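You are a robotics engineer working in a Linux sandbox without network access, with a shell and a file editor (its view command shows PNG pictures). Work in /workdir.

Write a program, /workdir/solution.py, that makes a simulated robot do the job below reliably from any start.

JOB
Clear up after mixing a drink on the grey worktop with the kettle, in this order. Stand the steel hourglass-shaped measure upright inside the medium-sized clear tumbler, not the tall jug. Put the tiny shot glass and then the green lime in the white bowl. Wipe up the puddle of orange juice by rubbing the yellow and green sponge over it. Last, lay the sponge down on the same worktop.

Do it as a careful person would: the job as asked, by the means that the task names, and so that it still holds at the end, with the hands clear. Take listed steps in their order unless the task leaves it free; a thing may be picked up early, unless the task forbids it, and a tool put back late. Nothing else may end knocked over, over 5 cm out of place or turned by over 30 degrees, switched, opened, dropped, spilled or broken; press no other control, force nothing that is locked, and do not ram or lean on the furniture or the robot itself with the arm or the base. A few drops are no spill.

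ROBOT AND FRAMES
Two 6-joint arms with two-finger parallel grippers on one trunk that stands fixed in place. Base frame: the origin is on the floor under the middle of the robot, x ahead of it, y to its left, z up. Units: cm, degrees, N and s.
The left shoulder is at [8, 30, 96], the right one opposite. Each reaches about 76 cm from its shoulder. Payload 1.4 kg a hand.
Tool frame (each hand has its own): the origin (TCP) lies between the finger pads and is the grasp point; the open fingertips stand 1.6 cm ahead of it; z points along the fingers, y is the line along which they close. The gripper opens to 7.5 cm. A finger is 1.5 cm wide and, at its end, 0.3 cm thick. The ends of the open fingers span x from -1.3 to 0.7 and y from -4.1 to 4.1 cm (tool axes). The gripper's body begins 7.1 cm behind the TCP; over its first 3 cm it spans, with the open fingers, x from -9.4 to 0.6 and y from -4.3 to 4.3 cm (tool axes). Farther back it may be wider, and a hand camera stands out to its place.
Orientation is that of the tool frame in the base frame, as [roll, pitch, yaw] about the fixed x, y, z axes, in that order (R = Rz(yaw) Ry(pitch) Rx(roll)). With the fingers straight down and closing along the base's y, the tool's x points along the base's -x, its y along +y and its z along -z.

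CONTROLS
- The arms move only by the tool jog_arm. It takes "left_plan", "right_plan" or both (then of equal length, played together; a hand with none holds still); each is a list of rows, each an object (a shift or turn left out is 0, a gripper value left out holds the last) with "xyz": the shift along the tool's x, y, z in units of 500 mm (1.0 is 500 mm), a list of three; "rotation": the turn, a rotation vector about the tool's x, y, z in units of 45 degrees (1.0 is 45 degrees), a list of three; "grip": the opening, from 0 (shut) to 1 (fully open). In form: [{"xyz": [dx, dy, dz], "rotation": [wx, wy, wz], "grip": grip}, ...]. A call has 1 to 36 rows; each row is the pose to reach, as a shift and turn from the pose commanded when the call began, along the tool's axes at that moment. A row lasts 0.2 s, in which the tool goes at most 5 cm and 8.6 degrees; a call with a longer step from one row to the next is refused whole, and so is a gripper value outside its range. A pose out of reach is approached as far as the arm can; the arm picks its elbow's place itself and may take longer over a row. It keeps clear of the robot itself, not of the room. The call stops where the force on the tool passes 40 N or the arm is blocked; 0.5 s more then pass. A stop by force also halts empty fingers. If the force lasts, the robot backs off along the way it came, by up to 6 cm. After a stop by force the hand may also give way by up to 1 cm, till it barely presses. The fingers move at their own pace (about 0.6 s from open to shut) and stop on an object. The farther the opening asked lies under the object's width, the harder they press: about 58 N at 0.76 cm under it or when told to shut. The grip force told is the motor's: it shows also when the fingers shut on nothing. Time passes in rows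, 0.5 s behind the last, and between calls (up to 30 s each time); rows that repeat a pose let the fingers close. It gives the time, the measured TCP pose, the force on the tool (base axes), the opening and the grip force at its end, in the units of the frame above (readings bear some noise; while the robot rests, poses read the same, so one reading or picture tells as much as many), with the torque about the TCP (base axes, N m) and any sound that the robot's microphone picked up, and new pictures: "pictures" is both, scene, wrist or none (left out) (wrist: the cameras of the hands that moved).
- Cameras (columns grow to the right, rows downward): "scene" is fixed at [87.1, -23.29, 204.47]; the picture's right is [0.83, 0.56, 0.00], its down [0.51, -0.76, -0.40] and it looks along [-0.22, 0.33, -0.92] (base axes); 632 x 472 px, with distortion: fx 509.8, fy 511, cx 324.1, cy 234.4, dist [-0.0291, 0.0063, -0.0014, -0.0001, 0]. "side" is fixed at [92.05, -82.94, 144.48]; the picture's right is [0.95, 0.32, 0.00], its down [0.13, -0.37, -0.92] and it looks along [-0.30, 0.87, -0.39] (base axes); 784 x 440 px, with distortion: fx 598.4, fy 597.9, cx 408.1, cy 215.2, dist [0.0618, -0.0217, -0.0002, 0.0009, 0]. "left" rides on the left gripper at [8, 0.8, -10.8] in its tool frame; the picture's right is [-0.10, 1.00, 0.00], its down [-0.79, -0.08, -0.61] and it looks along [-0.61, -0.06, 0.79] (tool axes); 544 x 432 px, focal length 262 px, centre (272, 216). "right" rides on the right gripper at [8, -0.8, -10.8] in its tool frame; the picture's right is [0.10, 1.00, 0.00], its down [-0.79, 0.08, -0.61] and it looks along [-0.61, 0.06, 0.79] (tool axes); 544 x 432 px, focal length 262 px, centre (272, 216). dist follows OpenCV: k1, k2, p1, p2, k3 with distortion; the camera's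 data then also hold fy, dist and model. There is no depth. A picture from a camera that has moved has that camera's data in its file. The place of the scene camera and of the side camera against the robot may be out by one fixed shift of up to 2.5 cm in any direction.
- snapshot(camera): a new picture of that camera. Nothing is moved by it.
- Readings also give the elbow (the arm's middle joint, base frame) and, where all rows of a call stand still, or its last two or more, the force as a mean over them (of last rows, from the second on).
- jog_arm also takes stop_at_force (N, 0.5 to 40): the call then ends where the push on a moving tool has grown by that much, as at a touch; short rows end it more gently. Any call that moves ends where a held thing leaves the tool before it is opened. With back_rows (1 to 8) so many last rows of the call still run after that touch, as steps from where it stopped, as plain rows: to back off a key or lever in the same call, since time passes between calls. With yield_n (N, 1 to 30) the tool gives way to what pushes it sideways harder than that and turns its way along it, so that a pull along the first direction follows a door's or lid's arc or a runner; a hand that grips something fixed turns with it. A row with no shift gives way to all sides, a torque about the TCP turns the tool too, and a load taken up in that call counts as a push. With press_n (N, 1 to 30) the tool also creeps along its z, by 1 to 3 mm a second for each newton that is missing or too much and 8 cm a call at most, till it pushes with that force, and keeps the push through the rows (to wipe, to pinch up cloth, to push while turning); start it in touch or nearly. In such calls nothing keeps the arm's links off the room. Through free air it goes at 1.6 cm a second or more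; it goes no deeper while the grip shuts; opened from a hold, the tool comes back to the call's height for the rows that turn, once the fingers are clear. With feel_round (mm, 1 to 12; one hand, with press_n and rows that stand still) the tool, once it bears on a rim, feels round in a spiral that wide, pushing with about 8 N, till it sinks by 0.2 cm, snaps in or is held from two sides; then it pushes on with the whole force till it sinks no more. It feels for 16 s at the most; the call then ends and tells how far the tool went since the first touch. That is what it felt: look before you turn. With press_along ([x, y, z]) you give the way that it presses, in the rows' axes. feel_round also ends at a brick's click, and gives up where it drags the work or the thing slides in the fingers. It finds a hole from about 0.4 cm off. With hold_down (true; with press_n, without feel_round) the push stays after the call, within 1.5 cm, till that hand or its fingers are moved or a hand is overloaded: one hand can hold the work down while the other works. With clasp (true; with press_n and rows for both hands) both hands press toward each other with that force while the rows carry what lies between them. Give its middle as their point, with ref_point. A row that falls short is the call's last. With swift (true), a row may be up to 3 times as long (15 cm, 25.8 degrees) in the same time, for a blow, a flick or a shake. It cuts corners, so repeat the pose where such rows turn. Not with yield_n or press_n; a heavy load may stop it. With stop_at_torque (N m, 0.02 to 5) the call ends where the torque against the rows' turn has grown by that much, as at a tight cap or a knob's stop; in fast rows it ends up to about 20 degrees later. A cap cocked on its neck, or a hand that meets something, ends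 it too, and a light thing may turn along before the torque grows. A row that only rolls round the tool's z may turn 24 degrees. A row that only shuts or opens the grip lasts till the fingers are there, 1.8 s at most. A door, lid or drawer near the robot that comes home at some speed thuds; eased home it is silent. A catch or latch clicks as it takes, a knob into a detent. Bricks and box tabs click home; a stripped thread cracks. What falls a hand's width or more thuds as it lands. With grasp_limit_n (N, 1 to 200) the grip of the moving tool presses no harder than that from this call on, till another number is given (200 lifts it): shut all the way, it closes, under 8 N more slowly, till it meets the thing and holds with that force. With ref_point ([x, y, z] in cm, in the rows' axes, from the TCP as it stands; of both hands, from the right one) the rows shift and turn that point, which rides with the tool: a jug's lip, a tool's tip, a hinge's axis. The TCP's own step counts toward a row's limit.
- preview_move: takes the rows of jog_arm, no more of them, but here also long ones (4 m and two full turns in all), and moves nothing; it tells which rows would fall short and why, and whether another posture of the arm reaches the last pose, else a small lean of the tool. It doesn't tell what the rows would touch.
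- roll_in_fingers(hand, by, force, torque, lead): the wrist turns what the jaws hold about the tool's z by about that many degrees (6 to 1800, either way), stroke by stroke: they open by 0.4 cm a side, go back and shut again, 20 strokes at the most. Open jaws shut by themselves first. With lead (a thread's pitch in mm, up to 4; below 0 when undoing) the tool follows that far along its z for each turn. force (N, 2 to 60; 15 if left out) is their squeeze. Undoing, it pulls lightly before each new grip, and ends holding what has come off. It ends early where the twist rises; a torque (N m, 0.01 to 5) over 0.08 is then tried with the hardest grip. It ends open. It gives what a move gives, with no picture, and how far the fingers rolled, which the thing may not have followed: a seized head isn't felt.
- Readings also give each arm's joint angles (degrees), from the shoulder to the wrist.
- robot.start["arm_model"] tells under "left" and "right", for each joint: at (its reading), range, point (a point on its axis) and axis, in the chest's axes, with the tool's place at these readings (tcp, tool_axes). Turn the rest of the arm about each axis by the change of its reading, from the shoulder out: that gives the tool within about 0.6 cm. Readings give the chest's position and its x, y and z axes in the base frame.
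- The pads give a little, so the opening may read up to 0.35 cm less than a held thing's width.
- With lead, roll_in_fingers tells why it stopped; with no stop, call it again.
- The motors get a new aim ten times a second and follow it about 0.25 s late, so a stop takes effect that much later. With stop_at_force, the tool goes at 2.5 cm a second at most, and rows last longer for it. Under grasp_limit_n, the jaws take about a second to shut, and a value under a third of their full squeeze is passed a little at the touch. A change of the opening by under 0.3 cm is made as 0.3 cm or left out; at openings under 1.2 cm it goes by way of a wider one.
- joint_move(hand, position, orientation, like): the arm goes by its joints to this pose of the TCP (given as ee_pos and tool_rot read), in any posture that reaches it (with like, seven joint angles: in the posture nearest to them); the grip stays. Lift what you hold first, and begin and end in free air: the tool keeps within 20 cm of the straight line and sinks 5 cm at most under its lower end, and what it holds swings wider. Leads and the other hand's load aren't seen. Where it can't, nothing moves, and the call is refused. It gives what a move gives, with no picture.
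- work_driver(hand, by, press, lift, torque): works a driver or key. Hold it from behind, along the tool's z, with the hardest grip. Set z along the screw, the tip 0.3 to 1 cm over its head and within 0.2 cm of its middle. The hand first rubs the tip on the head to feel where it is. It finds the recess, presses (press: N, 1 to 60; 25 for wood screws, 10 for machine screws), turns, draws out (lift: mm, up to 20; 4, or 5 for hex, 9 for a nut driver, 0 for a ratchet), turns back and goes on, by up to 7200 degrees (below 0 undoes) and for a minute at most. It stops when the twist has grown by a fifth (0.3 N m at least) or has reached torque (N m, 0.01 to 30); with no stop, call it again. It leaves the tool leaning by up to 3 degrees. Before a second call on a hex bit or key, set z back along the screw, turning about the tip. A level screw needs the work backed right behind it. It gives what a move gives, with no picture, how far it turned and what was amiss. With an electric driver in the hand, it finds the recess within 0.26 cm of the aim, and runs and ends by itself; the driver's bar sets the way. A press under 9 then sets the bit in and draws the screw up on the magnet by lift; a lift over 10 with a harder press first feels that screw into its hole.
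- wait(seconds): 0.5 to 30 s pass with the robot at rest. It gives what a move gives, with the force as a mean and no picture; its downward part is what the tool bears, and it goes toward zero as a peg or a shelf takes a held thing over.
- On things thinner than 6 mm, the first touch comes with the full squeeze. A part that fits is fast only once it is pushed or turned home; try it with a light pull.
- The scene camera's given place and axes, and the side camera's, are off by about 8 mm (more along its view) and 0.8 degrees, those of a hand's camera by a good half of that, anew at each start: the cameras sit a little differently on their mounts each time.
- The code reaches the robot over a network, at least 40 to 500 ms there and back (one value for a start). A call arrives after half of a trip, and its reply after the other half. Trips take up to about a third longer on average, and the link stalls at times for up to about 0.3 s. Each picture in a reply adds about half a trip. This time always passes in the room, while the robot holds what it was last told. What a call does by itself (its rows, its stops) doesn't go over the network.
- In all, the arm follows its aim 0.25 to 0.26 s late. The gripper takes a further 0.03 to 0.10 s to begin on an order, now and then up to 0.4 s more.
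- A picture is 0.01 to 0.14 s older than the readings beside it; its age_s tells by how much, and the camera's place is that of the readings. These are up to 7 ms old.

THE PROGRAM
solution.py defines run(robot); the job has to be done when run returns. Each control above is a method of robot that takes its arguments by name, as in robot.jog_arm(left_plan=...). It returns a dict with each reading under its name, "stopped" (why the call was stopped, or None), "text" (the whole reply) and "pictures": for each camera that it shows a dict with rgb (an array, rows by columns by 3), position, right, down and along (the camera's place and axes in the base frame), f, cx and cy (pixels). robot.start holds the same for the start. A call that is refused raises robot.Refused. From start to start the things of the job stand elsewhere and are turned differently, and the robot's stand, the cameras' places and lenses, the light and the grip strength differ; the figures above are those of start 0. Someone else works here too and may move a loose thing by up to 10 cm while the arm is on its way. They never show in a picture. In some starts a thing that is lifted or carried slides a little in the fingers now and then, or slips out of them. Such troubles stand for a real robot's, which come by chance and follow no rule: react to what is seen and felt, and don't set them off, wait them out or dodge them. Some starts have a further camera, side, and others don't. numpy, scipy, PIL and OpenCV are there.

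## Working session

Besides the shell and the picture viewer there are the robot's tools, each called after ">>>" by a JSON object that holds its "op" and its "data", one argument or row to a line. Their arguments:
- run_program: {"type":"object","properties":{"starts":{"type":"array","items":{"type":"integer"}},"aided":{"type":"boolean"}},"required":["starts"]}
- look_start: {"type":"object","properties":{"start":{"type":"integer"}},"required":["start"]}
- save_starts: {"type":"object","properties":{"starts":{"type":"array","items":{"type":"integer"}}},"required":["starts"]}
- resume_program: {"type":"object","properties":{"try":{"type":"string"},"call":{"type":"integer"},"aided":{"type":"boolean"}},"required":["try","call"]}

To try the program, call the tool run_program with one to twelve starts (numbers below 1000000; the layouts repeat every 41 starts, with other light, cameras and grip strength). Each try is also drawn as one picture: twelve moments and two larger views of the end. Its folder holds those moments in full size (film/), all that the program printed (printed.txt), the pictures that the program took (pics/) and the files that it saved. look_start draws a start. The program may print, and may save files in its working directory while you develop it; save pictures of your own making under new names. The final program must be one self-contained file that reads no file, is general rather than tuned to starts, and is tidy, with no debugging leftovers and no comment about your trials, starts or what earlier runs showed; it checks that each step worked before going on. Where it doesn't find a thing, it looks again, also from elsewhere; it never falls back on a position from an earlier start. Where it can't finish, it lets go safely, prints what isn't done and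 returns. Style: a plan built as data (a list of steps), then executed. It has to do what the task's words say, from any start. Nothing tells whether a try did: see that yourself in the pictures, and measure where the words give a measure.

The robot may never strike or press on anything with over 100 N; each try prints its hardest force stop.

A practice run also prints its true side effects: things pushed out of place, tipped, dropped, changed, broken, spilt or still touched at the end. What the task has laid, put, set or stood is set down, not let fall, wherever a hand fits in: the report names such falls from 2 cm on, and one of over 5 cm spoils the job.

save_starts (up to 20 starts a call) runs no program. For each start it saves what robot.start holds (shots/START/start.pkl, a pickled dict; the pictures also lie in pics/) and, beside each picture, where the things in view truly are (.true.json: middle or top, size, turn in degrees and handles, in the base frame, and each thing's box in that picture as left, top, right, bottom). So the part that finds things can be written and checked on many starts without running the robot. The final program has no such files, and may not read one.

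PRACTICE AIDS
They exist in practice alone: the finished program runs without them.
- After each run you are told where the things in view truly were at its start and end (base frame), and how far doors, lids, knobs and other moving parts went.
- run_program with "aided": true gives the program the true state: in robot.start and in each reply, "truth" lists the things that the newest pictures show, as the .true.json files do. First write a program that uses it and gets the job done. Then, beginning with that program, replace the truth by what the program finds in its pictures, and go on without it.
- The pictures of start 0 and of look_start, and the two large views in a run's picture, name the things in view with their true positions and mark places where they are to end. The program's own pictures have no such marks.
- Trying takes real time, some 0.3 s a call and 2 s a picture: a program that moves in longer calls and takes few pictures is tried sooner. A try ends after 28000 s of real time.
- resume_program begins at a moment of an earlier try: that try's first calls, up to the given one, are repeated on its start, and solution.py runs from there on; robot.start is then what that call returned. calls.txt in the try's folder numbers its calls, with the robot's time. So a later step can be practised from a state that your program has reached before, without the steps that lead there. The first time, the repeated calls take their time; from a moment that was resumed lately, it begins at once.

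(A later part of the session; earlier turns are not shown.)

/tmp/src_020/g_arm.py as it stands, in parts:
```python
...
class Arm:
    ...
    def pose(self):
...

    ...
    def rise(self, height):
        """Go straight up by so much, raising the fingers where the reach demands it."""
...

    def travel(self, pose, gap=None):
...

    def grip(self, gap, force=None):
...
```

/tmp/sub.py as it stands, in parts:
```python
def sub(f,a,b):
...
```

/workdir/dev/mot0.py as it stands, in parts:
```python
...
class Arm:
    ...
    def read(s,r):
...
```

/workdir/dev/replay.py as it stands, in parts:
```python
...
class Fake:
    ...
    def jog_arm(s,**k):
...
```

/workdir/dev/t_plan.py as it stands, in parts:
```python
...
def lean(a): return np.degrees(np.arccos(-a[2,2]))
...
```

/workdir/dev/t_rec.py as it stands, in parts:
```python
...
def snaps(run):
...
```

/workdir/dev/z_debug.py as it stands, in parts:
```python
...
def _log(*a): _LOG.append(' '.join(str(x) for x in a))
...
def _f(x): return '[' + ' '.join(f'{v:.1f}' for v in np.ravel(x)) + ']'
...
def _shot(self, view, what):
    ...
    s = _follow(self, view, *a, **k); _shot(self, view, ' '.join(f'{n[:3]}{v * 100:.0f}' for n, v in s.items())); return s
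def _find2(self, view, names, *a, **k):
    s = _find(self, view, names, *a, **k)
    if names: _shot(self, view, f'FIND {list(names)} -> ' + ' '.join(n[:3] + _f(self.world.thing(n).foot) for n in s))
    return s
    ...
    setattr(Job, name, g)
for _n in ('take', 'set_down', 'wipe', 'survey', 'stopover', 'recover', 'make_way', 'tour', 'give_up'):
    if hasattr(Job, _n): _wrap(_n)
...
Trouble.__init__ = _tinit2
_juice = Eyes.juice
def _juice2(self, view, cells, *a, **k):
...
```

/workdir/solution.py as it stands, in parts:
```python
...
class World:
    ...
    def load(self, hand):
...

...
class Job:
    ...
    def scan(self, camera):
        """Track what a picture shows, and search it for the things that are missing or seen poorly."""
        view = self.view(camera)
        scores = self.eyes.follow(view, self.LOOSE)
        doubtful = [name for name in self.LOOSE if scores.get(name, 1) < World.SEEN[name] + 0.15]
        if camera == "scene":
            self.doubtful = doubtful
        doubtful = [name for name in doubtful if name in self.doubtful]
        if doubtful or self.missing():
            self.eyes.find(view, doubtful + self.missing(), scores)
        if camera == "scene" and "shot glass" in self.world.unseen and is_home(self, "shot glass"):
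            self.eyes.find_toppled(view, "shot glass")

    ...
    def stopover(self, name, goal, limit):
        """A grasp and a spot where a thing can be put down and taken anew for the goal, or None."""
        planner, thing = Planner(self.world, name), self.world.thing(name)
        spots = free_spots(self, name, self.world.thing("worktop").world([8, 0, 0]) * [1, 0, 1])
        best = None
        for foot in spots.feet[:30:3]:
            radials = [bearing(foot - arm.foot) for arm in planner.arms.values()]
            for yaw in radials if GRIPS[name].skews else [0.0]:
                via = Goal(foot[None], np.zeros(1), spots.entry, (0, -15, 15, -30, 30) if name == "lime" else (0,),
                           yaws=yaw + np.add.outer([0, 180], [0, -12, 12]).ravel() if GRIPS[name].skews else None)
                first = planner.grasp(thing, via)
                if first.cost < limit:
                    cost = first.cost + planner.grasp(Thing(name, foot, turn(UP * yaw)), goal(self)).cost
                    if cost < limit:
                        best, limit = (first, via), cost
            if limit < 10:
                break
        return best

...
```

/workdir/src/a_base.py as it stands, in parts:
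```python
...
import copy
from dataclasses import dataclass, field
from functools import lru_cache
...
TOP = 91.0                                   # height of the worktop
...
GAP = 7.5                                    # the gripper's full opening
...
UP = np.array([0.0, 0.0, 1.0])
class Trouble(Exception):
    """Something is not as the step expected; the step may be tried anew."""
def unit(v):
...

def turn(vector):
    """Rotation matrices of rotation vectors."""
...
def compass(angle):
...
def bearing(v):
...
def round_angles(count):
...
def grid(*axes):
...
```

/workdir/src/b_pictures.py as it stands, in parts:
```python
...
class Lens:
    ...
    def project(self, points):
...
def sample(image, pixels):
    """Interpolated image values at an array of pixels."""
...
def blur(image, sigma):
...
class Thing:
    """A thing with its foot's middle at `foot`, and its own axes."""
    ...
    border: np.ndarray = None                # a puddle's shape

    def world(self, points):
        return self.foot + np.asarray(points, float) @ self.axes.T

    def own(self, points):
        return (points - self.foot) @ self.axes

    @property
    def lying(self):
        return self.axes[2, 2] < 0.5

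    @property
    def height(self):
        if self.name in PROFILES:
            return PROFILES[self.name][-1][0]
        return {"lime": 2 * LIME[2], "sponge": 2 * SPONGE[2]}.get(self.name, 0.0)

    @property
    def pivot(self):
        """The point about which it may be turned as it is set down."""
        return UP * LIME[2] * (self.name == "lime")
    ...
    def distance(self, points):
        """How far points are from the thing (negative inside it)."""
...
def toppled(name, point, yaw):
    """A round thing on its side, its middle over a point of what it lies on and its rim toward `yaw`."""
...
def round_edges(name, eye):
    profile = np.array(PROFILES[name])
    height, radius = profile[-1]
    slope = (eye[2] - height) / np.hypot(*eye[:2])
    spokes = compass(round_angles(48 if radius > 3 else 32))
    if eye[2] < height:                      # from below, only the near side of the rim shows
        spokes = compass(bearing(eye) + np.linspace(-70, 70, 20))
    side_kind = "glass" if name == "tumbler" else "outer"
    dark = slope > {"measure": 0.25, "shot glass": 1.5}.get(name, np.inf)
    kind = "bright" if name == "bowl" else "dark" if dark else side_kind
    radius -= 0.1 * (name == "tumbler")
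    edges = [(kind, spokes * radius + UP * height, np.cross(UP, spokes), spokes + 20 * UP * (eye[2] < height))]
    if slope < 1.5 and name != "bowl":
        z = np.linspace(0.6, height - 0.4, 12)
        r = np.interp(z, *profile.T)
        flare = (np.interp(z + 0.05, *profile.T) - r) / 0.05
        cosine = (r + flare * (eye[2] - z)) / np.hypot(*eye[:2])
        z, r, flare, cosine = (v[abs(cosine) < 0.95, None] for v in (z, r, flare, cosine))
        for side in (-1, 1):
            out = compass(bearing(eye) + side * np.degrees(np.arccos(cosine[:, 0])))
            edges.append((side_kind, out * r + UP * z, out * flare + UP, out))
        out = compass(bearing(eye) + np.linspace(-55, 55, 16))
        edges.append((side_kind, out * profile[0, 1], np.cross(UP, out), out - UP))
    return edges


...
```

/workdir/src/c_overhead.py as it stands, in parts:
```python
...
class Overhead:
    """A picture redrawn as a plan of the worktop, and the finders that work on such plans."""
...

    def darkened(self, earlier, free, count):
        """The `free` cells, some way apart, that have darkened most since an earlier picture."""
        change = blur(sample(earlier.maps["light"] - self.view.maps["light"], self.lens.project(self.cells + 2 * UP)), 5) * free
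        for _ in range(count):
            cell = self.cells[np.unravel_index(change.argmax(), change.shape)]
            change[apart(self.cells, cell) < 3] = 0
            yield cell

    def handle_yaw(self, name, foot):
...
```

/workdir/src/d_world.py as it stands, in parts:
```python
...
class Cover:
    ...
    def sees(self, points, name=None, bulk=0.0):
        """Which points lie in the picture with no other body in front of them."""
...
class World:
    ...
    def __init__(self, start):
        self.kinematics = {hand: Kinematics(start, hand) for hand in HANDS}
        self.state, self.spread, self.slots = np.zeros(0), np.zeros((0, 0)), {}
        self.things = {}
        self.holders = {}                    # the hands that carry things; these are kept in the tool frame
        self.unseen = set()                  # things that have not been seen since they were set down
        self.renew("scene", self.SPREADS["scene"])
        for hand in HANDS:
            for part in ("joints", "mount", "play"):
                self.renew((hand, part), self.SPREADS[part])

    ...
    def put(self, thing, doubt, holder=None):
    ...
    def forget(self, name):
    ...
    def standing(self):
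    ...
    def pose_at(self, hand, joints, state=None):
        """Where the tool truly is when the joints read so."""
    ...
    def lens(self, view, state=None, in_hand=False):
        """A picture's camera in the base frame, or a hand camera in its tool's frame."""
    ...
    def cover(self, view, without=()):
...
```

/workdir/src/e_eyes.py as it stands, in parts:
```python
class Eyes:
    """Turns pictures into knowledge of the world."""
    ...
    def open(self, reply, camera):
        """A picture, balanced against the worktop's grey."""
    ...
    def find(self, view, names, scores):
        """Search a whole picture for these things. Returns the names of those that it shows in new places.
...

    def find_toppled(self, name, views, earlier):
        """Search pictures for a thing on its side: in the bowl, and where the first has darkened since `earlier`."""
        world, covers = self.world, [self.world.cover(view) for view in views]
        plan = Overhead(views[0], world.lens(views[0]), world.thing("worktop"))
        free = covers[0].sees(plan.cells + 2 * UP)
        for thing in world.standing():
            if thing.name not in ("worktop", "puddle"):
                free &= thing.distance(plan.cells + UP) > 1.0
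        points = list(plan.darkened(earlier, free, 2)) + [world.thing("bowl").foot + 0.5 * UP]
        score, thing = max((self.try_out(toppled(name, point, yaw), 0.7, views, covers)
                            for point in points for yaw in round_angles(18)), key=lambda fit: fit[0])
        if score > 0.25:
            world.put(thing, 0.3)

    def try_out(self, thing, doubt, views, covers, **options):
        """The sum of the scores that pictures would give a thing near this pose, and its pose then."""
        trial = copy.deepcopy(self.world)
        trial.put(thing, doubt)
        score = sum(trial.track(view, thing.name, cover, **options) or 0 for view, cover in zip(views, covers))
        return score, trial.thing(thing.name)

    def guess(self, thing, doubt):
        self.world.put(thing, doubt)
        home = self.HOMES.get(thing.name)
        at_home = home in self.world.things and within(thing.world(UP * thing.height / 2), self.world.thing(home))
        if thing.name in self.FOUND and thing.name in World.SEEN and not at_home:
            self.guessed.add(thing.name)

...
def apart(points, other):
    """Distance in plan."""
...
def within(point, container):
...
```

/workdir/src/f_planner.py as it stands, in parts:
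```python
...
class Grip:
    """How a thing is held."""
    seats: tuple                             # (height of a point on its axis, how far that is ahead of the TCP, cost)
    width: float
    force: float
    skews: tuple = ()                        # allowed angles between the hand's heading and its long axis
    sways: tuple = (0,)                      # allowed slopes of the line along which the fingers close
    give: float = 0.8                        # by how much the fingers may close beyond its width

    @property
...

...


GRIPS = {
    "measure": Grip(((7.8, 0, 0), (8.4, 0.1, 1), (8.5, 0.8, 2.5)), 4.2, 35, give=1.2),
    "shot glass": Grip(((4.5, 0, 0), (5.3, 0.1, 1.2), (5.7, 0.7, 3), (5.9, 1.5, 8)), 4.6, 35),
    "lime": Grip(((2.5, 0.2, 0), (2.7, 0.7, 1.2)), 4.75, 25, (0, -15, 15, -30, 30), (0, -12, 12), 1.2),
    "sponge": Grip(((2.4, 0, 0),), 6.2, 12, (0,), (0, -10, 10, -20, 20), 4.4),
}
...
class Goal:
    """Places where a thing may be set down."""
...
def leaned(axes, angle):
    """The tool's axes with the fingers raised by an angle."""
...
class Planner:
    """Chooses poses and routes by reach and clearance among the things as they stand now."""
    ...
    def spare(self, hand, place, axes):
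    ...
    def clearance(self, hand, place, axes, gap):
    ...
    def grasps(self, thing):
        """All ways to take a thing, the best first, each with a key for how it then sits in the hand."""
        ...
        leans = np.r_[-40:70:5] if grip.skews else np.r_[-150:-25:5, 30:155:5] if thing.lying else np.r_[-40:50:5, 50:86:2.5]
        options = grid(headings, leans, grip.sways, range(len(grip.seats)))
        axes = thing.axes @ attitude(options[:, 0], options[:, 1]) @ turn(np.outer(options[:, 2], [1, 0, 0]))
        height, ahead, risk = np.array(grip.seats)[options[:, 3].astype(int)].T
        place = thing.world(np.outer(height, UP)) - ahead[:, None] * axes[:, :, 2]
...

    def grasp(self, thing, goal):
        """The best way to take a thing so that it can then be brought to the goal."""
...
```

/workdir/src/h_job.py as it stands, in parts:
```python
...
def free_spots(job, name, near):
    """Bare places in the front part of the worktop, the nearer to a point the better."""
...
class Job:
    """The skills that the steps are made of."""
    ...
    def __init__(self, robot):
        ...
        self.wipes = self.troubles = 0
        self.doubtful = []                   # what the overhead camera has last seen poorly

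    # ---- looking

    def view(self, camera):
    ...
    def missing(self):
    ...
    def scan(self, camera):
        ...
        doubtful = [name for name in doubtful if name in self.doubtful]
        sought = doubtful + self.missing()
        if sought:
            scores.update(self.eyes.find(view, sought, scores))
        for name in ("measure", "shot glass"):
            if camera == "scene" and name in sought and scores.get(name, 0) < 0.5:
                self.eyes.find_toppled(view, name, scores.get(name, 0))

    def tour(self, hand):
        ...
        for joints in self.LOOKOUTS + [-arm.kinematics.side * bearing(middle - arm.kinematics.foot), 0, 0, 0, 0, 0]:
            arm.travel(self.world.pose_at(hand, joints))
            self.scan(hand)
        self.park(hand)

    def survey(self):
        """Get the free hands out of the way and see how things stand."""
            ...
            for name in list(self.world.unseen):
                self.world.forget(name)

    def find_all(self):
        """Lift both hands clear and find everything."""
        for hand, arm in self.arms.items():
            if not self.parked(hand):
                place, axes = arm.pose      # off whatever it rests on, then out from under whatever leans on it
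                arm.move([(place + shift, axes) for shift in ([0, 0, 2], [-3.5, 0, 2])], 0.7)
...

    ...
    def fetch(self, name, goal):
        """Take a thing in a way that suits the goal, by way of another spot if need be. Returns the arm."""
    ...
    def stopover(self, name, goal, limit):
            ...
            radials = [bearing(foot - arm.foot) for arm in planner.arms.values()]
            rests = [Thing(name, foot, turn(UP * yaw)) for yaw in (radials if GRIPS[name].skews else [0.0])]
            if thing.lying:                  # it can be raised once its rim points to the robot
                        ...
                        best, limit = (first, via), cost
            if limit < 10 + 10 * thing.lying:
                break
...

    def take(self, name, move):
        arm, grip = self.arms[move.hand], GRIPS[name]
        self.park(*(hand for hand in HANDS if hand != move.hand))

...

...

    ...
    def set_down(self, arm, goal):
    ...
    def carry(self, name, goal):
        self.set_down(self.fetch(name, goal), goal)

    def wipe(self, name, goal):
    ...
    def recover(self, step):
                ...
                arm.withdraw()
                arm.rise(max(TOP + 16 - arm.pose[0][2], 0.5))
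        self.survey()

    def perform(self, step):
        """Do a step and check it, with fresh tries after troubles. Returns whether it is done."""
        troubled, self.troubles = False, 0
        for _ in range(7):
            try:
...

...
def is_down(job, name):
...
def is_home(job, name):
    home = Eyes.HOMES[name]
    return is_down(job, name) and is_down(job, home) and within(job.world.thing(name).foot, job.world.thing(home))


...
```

View /workdir/v/m.png

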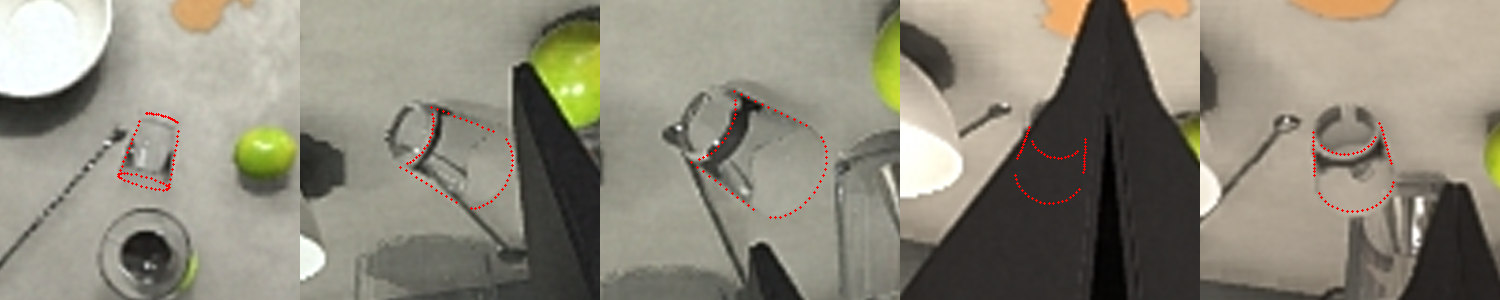

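```bash
cd /tmp; python3 - <<'E'
from sub import sub
sub('b_pictures.py','''        out = compass(bearing(eye) + np.linspace(-55, 55, 16))
''','''        out = compass(bearing(eye) + (np.linspace(-55, 55, 16) if eye[2] > 0 else np.linspace(100, 260, 20)))
''')
sub('c_overhead.py','''        for _ in range(count):
            cell = self.cells[np.unravel_index(change.argmax(), change.shape)]
            change[apart(self.cells, cell) < 3] = 0
            yield cell
''','''        while change.max() > 0.03:
            cell = self.cells[np.unravel_index(change.argmax(), change.shape)]
            change[apart(self.cells, cell) < 4] = 0
            yield cell
''')
sub('c_overhead.py','''earlier, free, count):
        """The `free` cells, some way apart, that have darkened most since an earlier picture."""''','''earlier, free):
        """The `free` cells, some way apart, that have darkened since an earlier picture; the most darkened first."""''')
s=open('/workdir/src/e_eyes.py').read()
a=s.index('    def find_toppled('); b=s.index('    def try_out(')
s=s[:a]+'''    def find_toppled(self, name, views, earlier):
        """Search pictures for a thing on its side, where the first of them has darkened since `earlier`."""
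        world, covers = self.world, [self.world.cover(view) for view in views]
        plan, bowl = Overhead(views[0], world.lens(views[0]), world.thing("worktop")), world.thing("bowl")
        free = covers[0].sees(plan.cells + 2 * UP)
        for thing in world.standing():
            if thing.name not in ("worktop", "puddle"):
                free &= thing.distance(plan.cells + 2 * UP) > 0.8
        points = [bowl.foot + 0.5 * UP if within(cell, bowl) else cell for cell in plan.darkened(earlier, free)]
        fits = [self.try_out(toppled(name, point, yaw), 0.7, views, covers) for point in points[:2] for yaw in round_angles(18)]
        score, thing = max(fits, key=lambda fit: fit[0], default=(0, None))
        if score > 0.3:
            world.put(thing, 0.3)

'''+s[b:]
open('/workdir/src/e_eyes.py','w').write(s)
E
cd /workdir/dev; grep -n "scene\|^==" ../runs/019_start37/log.txt | cut -c1-110 | sed -n 8,30p; cat > t_dark.py <<'E'
from t_rec import *
for run,n0,n,name in [a.split(':') for a in sys.argv[1:]]:
    S={s['n']:s for s in snaps(run) if s['n'] in (int(n0),int(n))}; W=S[int(n)]['world'](); W.forget(name); v=S[int(n)]['view'](W); e=S[int(n0)]['view'](S[int(n0)]['world']())
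    plan=Overhead(v,W.lens(v),W.thing('worktop')); free=W.cover(v).sees(plan.cells+2*UP)
    for t in W.standing():
        if t.name not in ('worktop','puddle'): free&=t.distance(plan.cells+2*UP)>0.8
    ch=blur(sample(e.maps['light']-v.maps['light'],plan.lens.project(plan.cells+2*UP)),5)*free; out=[]
    for _ in range(4):
        c=plan.cells[np.unravel_index(ch.argmax(),ch.shape)]; out.append(f'{c[:2].round(0)} {ch.max():.3f}'); ch[apart(plan.cells,c)<4]=0
    print(run,*out)
E
python3 t_dark.py "020_start128:15:19:shot glass" "020_start128:19:29:shot glass" "020_start53:11:21:shot glass" "020_start49:8:13:shot glass";  python3 t_top2.py "020_start128:15:19,21,23,25,27:shot glass"
```

```text
25:  #8 scene pud74 lim76 spo76 bow74 wor79 mea87 tum87 sho75 
33:== set_down  
35:  #12 scene pud74 spo76 bow74 wor79 tum85 
45:== survey
47:  #15 scene pud74 wor79 lim76 spo76 bow74 mea88 tum86 sho75  wor>[41.9 46.0 91.0] pud>[51.1 -5.6 91.0] spo>
48:== take shot glass 
50:  #16 scene lim76 spo75 bow72 wor80 mea87 tum85 sho23 
61:== set_down  
63:  #20 scene pud75 lim75 bow80 wor80 mea87 tum85 
75:== survey
77:  #23 scene pud74 wor80 lim76 spo76 bow72 mea88 tum86 sho4  sho>[63.0 -14.8 91.9]
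78:  #24 scene FIND ['shot glass'] ->  
79:== take lime 
81:  #25 scene pud74 lim70 spo76 bow72 wor80 mea88 tum86 sho3 
89:== set_down  
91:  #29 scene pud75 spo76 bow81 wor80 mea87 tum85 
103:== survey
105:  #32 scene pud74 wor80 lim76 spo76 bow61 mea87 tum86 sho-4  lim>[68.8 -15.1 93.5]
106:  #33 scene FIND ['shot glass'] ->  
107:== take sponge 
109:  #34 scene pud75 lim76 spo68 bow70 wor80 mea87 tum86 sho-4 
118:  #38 scene lim76 bow61 wor80 mea87 tum86 sho-4 
126:== make_way  
020_start128 [71. 13.] 0.176 [73.  9.] 0.110 [53.  8.] 0.036 [75. 13.] 0.035
020_start128 [75. 34.] 0.026 [88. 34.] 0.017 [89. 55.] 0.017 [92. 37.] 0.016
020_start53 [ 38. -24.] 0.029 [78. 38.] 0.023 [ 39. -32.] 0.022 [80. 46.] 0.017
020_start49 [88. 41.] 0.025 [46. 41.] 0.024 [101.  41.] 0.022 [73. 17.] 0.018
[71.1 12.7 93.1] [59, 185, 172, 103, 80, 107, 43, 61, 80, 153, 134, 114, 93, 91, 93, 94, 65, 74]
[72.6  9.  93.1] [88, 175, 141, 110, 80, 62, 73, 52, 142, 116, 124, 107, 72, 68, 70, 84, 33, 71]
8.896352529525757
[69.83 11.   93.09] 23.02483772390652
scene 0.2707921266555786 [69.83 11.   93.09] 23.02483772390652
left 0.5258597135543823 [69.71 10.8  93.09] 21.63902150192937
left 0.40812626481056213 [69.69 10.85 93.09] 23.71997273220437
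right None [69.83 11.   93.09] 23.02483772390652
right 0.6114212274551392 [69.83 10.83 93.09] 24.31908885741484
```

```bash
cd /workdir; python3 - <<'E'
import pickle
start, rec = pickle.load(open('runs/020_start128/rec.pkl','rb'))
rows=rec[51][1]['right_plan']
print([[round(x*50,2) for x in r['xyz']] for r in rows])
open('solution.py','w').write('''
def run(robot):
    def go(d):
        r = robot.jog_arm(right_plan=[{"xyz": [x / 50 for x in d]}], pictures="wrist")
        print(r["right_ee_pos"], r["right_finger_gap"], r["right_grasp_force"], r["stopped"] or "")
    go([0, 0, 0])
    for k in range(8):
        go([-0.72, 0, -0.34 - 0.1 * k])
''')
E
sed -n 49,54p runs/020_start128/calls.txt
```

```text
[[-0.95, -0.08, -0.51], [-2.71, -0.18, -1.76], [-2.64, -0.03, -2.39], [-3.17, -0.08, -3.14], [-4.0, -0.01, -4.12], [-4.53, -0.06, -5.15], [-4.53, -0.06, -5.15]]
49 108.5 s jog_arm
50 109.5 s jog_arm
51 111.3 s jog_arm
52 114.0 s jog_arm
53 116.1 s jog_arm
54 118.1 s jog_arm
```

>>> {"op": "resume_program", "data": {
  "try": "020_start128",
  "call": 51
}}

```text
start 128: the program ran to its end; ended at 119 s after 9 calls; force stops 0; side effects: sponge was laid on the spill, not wiped over it; picture: runs/022_start128/film.png
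truly, at the start (base frame, cm): spirit measure middle [60.6, 31.1, 95.4], turned 121.0 degrees; tumbler top [77.9, 17.8, 92.5], turned -117.0 degrees; shot glass middle [65.8, 7.7, 94.0], turned 73.0 degrees; cereal bowl middle [69.0, -5.0, 94.4], turned 0.0 degrees; lime middle [64.0, 19.0, 93.4]; sponge middle [48.8, -17.9, 92.6]; left wet bar worktop top [75.8, 18.1, 91.0], turned -90.0 degrees; mug middle [58.0, 43.0, 95.7], turned -160.0 degrees
truly, at the end (base frame, cm): spirit measure middle [77.9, 18.1, 96.9], turned 87.0 degrees; tumbler top [77.9, 17.8, 92.5], turned -117.0 degrees; shot glass middle [65.0, 7.6, 94.0], turned 82.0 degrees; cereal bowl middle [69.0, -5.0, 94.4], turned 0.0 degrees; lime middle [64.0, 19.0, 93.4]; sponge middle [48.8, -17.9, 92.6]; left wet bar worktop top [75.8, 18.1, 91.0], turned -90.0 degrees; whisky tumbler middle [77.9, 17.8, 95.4], turned -117.0 degrees; bar spoon middle [85.0, 7.0, 91.4], turned 0.0 degrees; top wet bar drawer middle [69.5, 23.8, 78.7], slid to 0.0 (shut 0.0, open 47.5); kettle switch middle [71.3, 35.3, 94.8], turned to 0.0 degrees (shut 0.0, open 14.0); water jug middle [97.4, 0.0, 101.5], turned 0.0 degrees; kettle middle [81.0, 37.7, 102.4], turned -90.0 degrees; mug middle [58.0, 43.0, 95.7], turned -160.0 degrees; kettle base middle [81.0, 40.8, 92.1], turned -90.0 degrees; kettle lid middle [81.1, 40.5, 112.5], turned to -0.0 degrees (shut 0.0, open 82.0)
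truly, parts that move: kettle switch turns from 0 (shut) to 14 (open) degrees: 0 at the start, 0 to 0 on the way, 0 at the end; kettle lid turns from 0 (shut) to 82 (open) degrees: -0 at the start, -0 to -0 on the way, -0 at the end; top wet bar drawer slides from 0 (shut) to 475 (open) mm: 0 at the start, 0 to 0 on the way, 0 at the end; second wet bar drawer slides from 0 (shut) to 475 (open) mm: 0 at the start, 0 to 0 on the way, 0 at the end
[65.41, 7.88, 97.26] 4.64 31.9 
[65.15, 7.79, 97.67] 4.64 31.6 
[65.06, 7.77, 98.31] 4.64 31.5 
[64.94, 7.76, 99.0] 4.64 32.0 
[64.67, 7.66, 99.21] 4.76 0.5 
[64.72, 7.68, 100.42] 1.25 0.1 stopped in row 1 (right hand): the held thing left the tool; the commanded pose is now the measured one
[64.36, 7.56, 99.12] 0.0 0.2 
[63.95, 7.4, 100.96] 0.0 0.2 
[63.38, 7.3, 101.63] 0.0 0.1
```

```bash
cd /tmp; python3 - <<'E'
from sub import sub
sub('c_overhead.py','while change.max() > 0.03:','while change.max() > 0.05:')
sub('h_job.py','''        sought = doubtful + self.missing()
        if sought:
            scores.update(self.eyes.find(view, sought, scores))
        for name in ("measure", "shot glass"):
            if camera == "scene" and name in sought and scores.get(name, 0) < 0.5:
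                self.eyes.find_toppled(view, name, scores.get(name, 0))
''','''        if doubtful or self.missing():
            self.eyes.find(view, doubtful + self.missing(), scores)
        self.views = [view] if camera == "scene" else self.views + [view]
''')
sub('h_job.py','''        self.doubtful = []                   # what the overhead camera has last seen poorly
''','''        self.doubtful = []                   # what the overhead camera has last seen poorly
        self.views = []                      # the pictures of the last survey, the overhead one first
        self.before = None                   # the overhead picture from before the present step
''')
sub('h_job.py','''            arm.travel(self.world.pose_at(hand, joints))
''','''            arm.travel(self.world.pose_at(hand, joints), GAP)
''')
sub('h_job.py','''                self.world.forget(name)

    def find_all''','''                self.world.forget(name)
            for name in ("measure", "shot glass"):
                if name in self.missing() and self.before:
                    self.eyes.find_toppled(name, self.views, self.before)

    def find_all''')
sub('h_job.py','''        troubled, self.troubles = False, 0
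''','''        troubled, self.troubles, self.before = False, 0, next(iter(self.views), None)
''')
sub('h_job.py','''        for hand, arm in self.arms.items():
            load = self.world.load(hand)
            if load and not arm.holding:''','''        self.reply = self.robot.wait(seconds=0.5)
        for hand, arm in self.arms.items():
            load = self.world.load(hand)
            if load and not arm.holding:''')
sub('h_job.py','''                arm.rise(max(TOP + 16 - arm.pose[0][2], 0.5))
        self.survey()
''','''                arm.rise(max(TOP + 16 - arm.pose[0][2], 0.5))
        if is_down(self, step.thing):
            self.world.unseen.add(step.thing)
        self.survey()
''')
sub('d_world.py','things that have not been seen since they were set down','things that have not been seen since they may have moved')
sub('f_planner.py','''    give: float = 0.8                        # by how much the fingers may close beyond its width
''','''    give: float = 1.3                        # by how much the fingers may close beyond its width
    low_seats: tuple = ()                    # further seats for when it lies on its side
''')
sub('f_planner.py','''4.2, 35, give=1.2),''','''4.2, 35, low_seats=((0.8, 0.3, 3), (0.8, 1, 6))),''')
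sub('f_planner.py','''(5.9, 1.5, 8)), 4.6, 35),''','''(5.9, 1.5, 8)), 4.6, 35,
                       low_seats=((3.5, 0.3, 0), (2.2, 0.3, 1), (1.0, 0.3, 2.5), (1.0, 1, 5))),''')
sub('f_planner.py','''(0, -12, 12), 1.2),''','''(0, -12, 12)),''')
sub('f_planner.py','''        options = grid(headings, leans, grip.sways, range(len(grip.seats)))
''','''        seats = np.array(grip.seats + grip.low_seats * int(thing.lying))
        options = grid(headings, leans, grip.sways, range(len(seats)))
''')
sub('f_planner.py','np.array(grip.seats)[options[:, 3].astype(int)].T','seats[options[:, 3].astype(int)].T')
E
cd /workdir/dev; cat > t_ly2.py <<'E'
from t_plan import *
s=[s for s in snaps('020_start128') if s['n']==29][0]; W=s['world']()
W.put(toppled('shot glass',np.array([70.1,10.7,TOP]),25),0.2)
J=Job.__new__(Job); J.world=W; J.sponge_home=W.thing('sponge').foot; J.spill=W.thing("puddle").foot; J.lime_costs=None
P=Planner(W,'shot glass'); G=P.grasps(W.thing('shot glass')); print(len(G))
for m,k in G[:5]: print(round(m.cost,1),k,lean(m.axes).round(),P.spare(m.hand,m.place,m.axes).round(1),P.clearance(m.hand,m.place[None],m.axes[None],6.8))
E
python3 t_ly2.py
```

```text
4
10.3 ('left', np.float64(135.0), np.float64(0.0), np.float64(7.0)) 53.0 1.7 [0.11]
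13.5 ('left', np.float64(140.0), np.float64(0.0), np.float64(3.0)) 60.0 2.1 [0.1]
13.6 ('left', np.float64(130.0), np.float64(0.0), np.float64(7.0)) 48.0 0.3 [0.11]
13.7 ('left', np.float64(135.0), np.float64(0.0), np.float64(3.0)) 56.0 0.9 [0.16]
```

```bash
cd /tmp; python3 - <<'E'
from sub import sub
s=open('/workdir/src/h_job.py').read()
a=s.index('            rests = [Thing(name, foot'); b=s.index('            if limit < 10')
s=s[:a]+'''            for axes in turn(np.outer(radials if GRIPS[name].skews else [0], UP)):
                via = Goal(foot[None], np.zeros(1), spots.entry, (0, -15, 15, -30, 30) if name == "lime" else (0,), axes=axes)
                if GRIPS[name].skews:
                    via.spins = (0, -12, 12, 180, 168, 192)
                first = planner.grasp(thing, via)
                if first.cost < limit:
                    cost = first.cost + planner.grasp(Thing(name, foot, axes), goal(self)).cost
                    if cost < limit:
                        best, limit = (first, via), cost
'''+s[b:]
s=s.replace("if limit < 10 + 10 * thing.lying:","if limit < 10:")
open('/workdir/src/h_job.py','w').write(s)
sub('h_job.py','''    def take(self, name, move):
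''','''    def raise_up(self, name):
        """Stand a toppled thing on a bare spot, or else turn its rim toward the robot, from where that is easier."""
        planner = Planner(self.world, name)
        spots = free_spots(self, name, self.world.thing("worktop").world([12, 0, 0]) * [1, 0, 1])
        rests = [toppled(name, np.zeros(3), yaw) for yaw in (180, 150, -150, 120, -120, 90, -90, 45, -45, 0)]
        for goal in [spots] + [replace(spots, feet=spots.feet + rest.foot, axes=rest.axes) for rest in rests]:
            move = planner.grasp(self.world.thing(name), goal)
            if move.hand:
                return self.set_down(self.take(name, move), lambda job: goal)
        raise Trouble(f"the {name} lies out of reach")

    def take(self, name, move):
''')
sub('h_job.py','''        self.set_down(self.fetch(name, goal), goal)
''','''        if is_down(self, name) and self.world.thing(name).lying:
            self.raise_up(name)
        else:
            self.set_down(self.fetch(name, goal), goal)
''')
sub('h_job.py','for _ in range(7):','for _ in range(10):')
sub('h_job.py','within(job.world.thing(name).foot, job.world.thing(home))','within(job.world.thing(name).middle, job.world.thing(home))')
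sub('e_eyes.py','within(thing.world(UP * thing.height / 2), self.world.thing(home))','within(thing.middle, self.world.thing(home))')
sub('b_pictures.py','''    @property
    def pivot(self):''','''    @property
    def middle(self):
        return self.world(UP * self.height / 2)

    @property
    def pivot(self):''')
sub('a_base.py','from dataclasses import dataclass, field','from dataclasses import dataclass, field, replace')
E
cd /workdir; cat build.sh; cat > dev/z_drop.py <<'E'

# ---- dev: let things fall once, to practise the recovery
_DROP = set(DROPS)
_take0 = Job.take
def _take_drop(self, name, move):
    arm = _take0(self, name, move)
    if name in _DROP:
        _DROP.discard(name); p, a = arm.pose; g = np.random.default_rng(int(abs(p[0] * 1000)))
        tilt = -28 if (g.random() < 0.6 or a[2, 2] > -0.75) else 28
        a2 = leaned(a, tilt) @ turn(np.array([0, 0, g.normal() * 20])); back = unit((arm.kinematics.foot - p) * [1, 1, 0]) * (4 if tilt < 0 else 0)
        try: arm.move([(p + back, a2)], 1.5)
        except Trouble: pass
        _log('== DROP', name, tilt); arm.grip(GAP)
        raise Trouble('dropped for practice')
    return arm
Job.take = _take_drop
E
sed -i 's/^def _find2(self, view, names, \*a, \*\*k):/def _find2(self, view, names, *a, **k):/' dev/z_debug.py; python3 - <<'E'
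s=open('/workdir/dev/z_debug.py').read()
if '_ftop' not in s:
    s=s.replace("_juice = Eyes.juice","""_ftop = Eyes.find_toppled
def _ftop2(self, name, views, earlier):
    _ftop(self, name, views, earlier); T = name in self.world.things and self.world.thing(name)
    _shot(self, views[0], f'TOPPLED {name} ' + (_f(T.middle) + f' yaw {bearing(T.axes[:, 2]):.0f}' if T else 'none'))
Eyes.find_toppled = _ftop2
_juice = Eyes.juice""").replace("'stopover', 'recover'","'stopover', 'raise_up', 'recover'")
    open('/workdir/dev/z_debug.py','w').write(s)
E
cd dev; cat >> t_ly2.py <<'E'
name='shot glass'
class Stop(Exception): pass
def take(name,move): J.mv=move; return None
def sd(arm,goal):
    g=goal(J); d=Planner(W,name).set_down(J.mv.hand,J.mv.held,g); T=Thing(name,d.place+d.axes@J.mv.held.foot,d.axes@J.mv.held.axes); W.put(T,0.2)
    print(J.mv.hand,round(J.mv.cost,1),lean(J.mv.axes).round(),lean(d.axes).round(),T.middle,T.axes[:,2])
J.take,J.set_down=take,sd
while W.thing(name).lying:
    t0=time.time(); J.raise_up(name); print(time.time()-t0)
E
python3 t_ly2.py
```

```text
#!/bin/bash
cd /workdir; cat src/[a-y]_*.py > solution.py; [ "$1" = final ] || cat dev/z_debug.py >> solution.py; python3 -m py_compile solution.py && rm -rf __pycache__; wc -l solution.py
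4
10.3 ('left', np.float64(135.0), np.float64(0.0), np.float64(7.0)) 53.0 1.7 [0.11]
13.5 ('left', np.float64(140.0), np.float64(0.0), np.float64(3.0)) 60.0 2.1 [0.1]
13.6 ('left', np.float64(130.0), np.float64(0.0), np.float64(7.0)) 48.0 0.3 [0.11]
13.7 ('left', np.float64(135.0), np.float64(0.0), np.float64(3.0)) 56.0 0.9 [0.16]
left 18.8 56.0 56.0 [52.43 -6.66 93.09] [-0.5  -0.86  0.1 ]
4.861260414123535
right 5.7 34.0 50.0 [52.43 -6.66 94.  ] [-0.  0.  1.]
1.3459737300872803
```

```bash
cd /workdir; ./build.sh
```

```text
1982 solution.py
```

>>> {"op": "run_program", "data": {
  "starts": [128,49,53]
}}

```text
start 128: the program ran to its end; ended at 336 s after 154 calls; force stops 0; side effects: none; picture: runs/023_start128/film.png
truly, at the start (base frame, cm): spirit measure middle [60.6, 31.1, 95.4], turned 121.0 degrees; tumbler top [77.9, 17.8, 92.5], turned -117.0 degrees; shot glass middle [65.8, 7.7, 94.0], turned 73.0 degrees; cereal bowl middle [69.0, -5.0, 94.4], turned 0.0 degrees; lime middle [64.0, 19.0, 93.4]; sponge middle [48.8, -17.9, 92.6]; left wet bar worktop top [75.8, 18.1, 91.0], turned -90.0 degrees; mug middle [58.0, 43.0, 95.7], turned -160.0 degrees
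truly, at the end (base frame, cm): spirit measure middle [77.8, 18.3, 96.9], turned 108.0 degrees; tumbler top [77.9, 17.8, 92.5], turned -117.0 degrees; shot glass middle [70.8, -5.1, 94.8], turned 36.0 degrees; cereal bowl middle [69.0, -5.0, 94.4], turned 0.0 degrees; lime middle [66.5, -4.3, 94.4]; sponge middle [54.3, -11.0, 92.6]; left wet bar worktop top [75.8, 18.1, 91.0], turned -90.0 degrees; mug middle [58.0, 43.0, 95.7], turned -160.0 degrees
truly, parts that move: kettle switch turns from 0 (shut) to 14 (open) degrees: 0 at the start, 0 to 0 on the way, 0 at the end; kettle lid turns from 0 (shut) to 82 (open) degrees: -0 at the start, -0 to -0 on the way, -0 at the end; top wet bar drawer slides from 0 (shut) to 475 (open) mm: 0 at the start, 0 to 0 on the way, 0 at the end; second wet bar drawer slides from 0 (shut) to 475 (open) mm: 0 at the start, 0 to 0 on the way, 0 at the end

start 49: the program ran to its end; ended at 308 s after 137 calls; force stops 0; side effects: none; picture: runs/023_start49/film.png
truly, at the start (base frame, cm): spirit measure middle [42.4, 13.2, 95.4], turned -166.0 degrees; tumbler top [70.5, 0.2, 92.5], turned 152.0 degrees; shot glass middle [59.2, 7.7, 94.0], turned -55.0 degrees; cereal bowl middle [64.7, -20.0, 94.4], turned 95.0 degrees; lime middle [42.3, -4.2, 93.4]; sponge middle [50.2, -20.3, 92.6]; left wet bar worktop top [70.8, 3.1, 91.0], turned -90.0 degrees; mug middle [53.0, 28.0, 95.7], turned -160.0 degrees; kettle switch middle [66.3, 20.3, 94.8], turned to 0.0 degrees (shut 0.0, open 14.0); top wet bar drawer middle [64.5, 8.8, 78.7], slid to 0.0 (shut 0.0, open 47.5)
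truly, at the end (base frame, cm): spirit measure middle [71.3, 0.3, 96.9], turned 170.0 degrees; tumbler top [70.5, 0.2, 92.5], turned 152.0 degrees; shot glass middle [66.4, -18.8, 94.9], turned -50.0 degrees; cereal bowl middle [64.7, -20.0, 94.4], turned 95.0 degrees; lime middle [63.2, -22.3, 94.6]; sponge middle [49.2, -26.2, 92.6]; left wet bar worktop top [70.8, 3.1, 91.0], turned -90.0 degrees; mug middle [53.0, 28.0, 95.7], turned -160.0 degrees; kettle switch middle [66.3, 20.3, 94.8], turned to 0.0 degrees (shut 0.0, open 14.0)
truly, parts that move: kettle switch turns from 0 (shut) to 14 (open) degrees: 0 at the start, 0 to 0 on the way, 0 at the end; top wet bar drawer slides from 0 (shut) to 475 (open) mm: 0 at the start, 0 to 0 on the way, 0 at the end; kettle lid turns from 0 (shut) to 82 (open) degrees: -0 at the start, -0 to -0 on the way, -0 at the end; second wet bar drawer slides from 0 (shut) to 475 (open) mm: 0 at the start, 0 to 0 on the way, 0 at the end
stand the measure in the tumbler: the measure is not to be seen

start 53: the program ran to its end; ended at 273 s after 130 calls; force stops 0; side effects: none; picture: runs/023_start53/film.png
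truly, at the start (base frame, cm): spirit measure middle [46.4, 18.1, 95.4], turned -50.0 degrees; tumbler top [55.7, 19.3, 92.5], turned -94.0 degrees; shot glass middle [62.0, 2.4, 94.0], turned -82.0 degrees; cereal bowl middle [57.9, -14.5, 94.4], turned 79.0 degrees; lime middle [41.3, 8.2, 93.4]; sponge middle [42.7, -22.4, 93.2]; left wet bar worktop top [65.8, 8.1, 91.0], turned -90.0 degrees; mug middle [48.0, 33.0, 95.7], turned -160.0 degrees; whisky tumbler middle [55.7, 19.3, 95.4], turned -94.0 degrees; kettle switch middle [61.3, 25.3, 94.8], turned to 0.0 degrees (shut 0.0, open 14.0); top wet bar drawer middle [59.5, 13.8, 78.7], slid to 0.0 (shut 0.0, open 47.5); kettle base middle [71.0, 30.8, 92.1], turned -90.0 degrees; kettle middle [71.0, 27.7, 102.4], turned -90.0 degrees; second wet bar drawer middle [59.5, 13.8, 64.1], slid to 0.0 (shut 0.0, open 47.5)
truly, at the end (base frame, cm): spirit measure middle [56.0, 19.2, 96.9], turned -44.0 degrees; tumbler top [55.7, 19.3, 92.5], turned -94.0 degrees; shot glass middle [59.7, -14.9, 94.9], turned -97.0 degrees; cereal bowl middle [57.8, -14.5, 94.4], turned 78.0 degrees; lime middle [54.9, -14.4, 94.7]; sponge middle [44.0, -21.6, 92.6]; left wet bar worktop top [65.8, 8.1, 91.0], turned -90.0 degrees; mug middle [48.0, 33.0, 95.7], turned -160.0 degrees; whisky tumbler middle [55.7, 19.3, 95.4], turned -94.0 degrees; kettle switch middle [61.3, 25.3, 94.8], turned to 0.0 degrees (shut 0.0, open 14.0); kettle lid middle [71.1, 30.5, 112.5], turned to -0.0 degrees (shut 0.0, open 82.0)
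truly, parts that move: kettle switch turns from 0 (shut) to 14 (open) degrees: 0 at the start, 0 to 0 on the way, 0 at the end; top wet bar drawer slides from 0 (shut) to 475 (open) mm: 0 at the start, 0 to 0 on the way, 0 at the end; second wet bar drawer slides from 0 (shut) to 475 (open) mm: 0 at the start, 0 to 0 on the way, 0 at the end; kettle lid turns from 0 (shut) to 82 (open) degrees: -0 at the start, -0 to -0 on the way, -0 at the end
```

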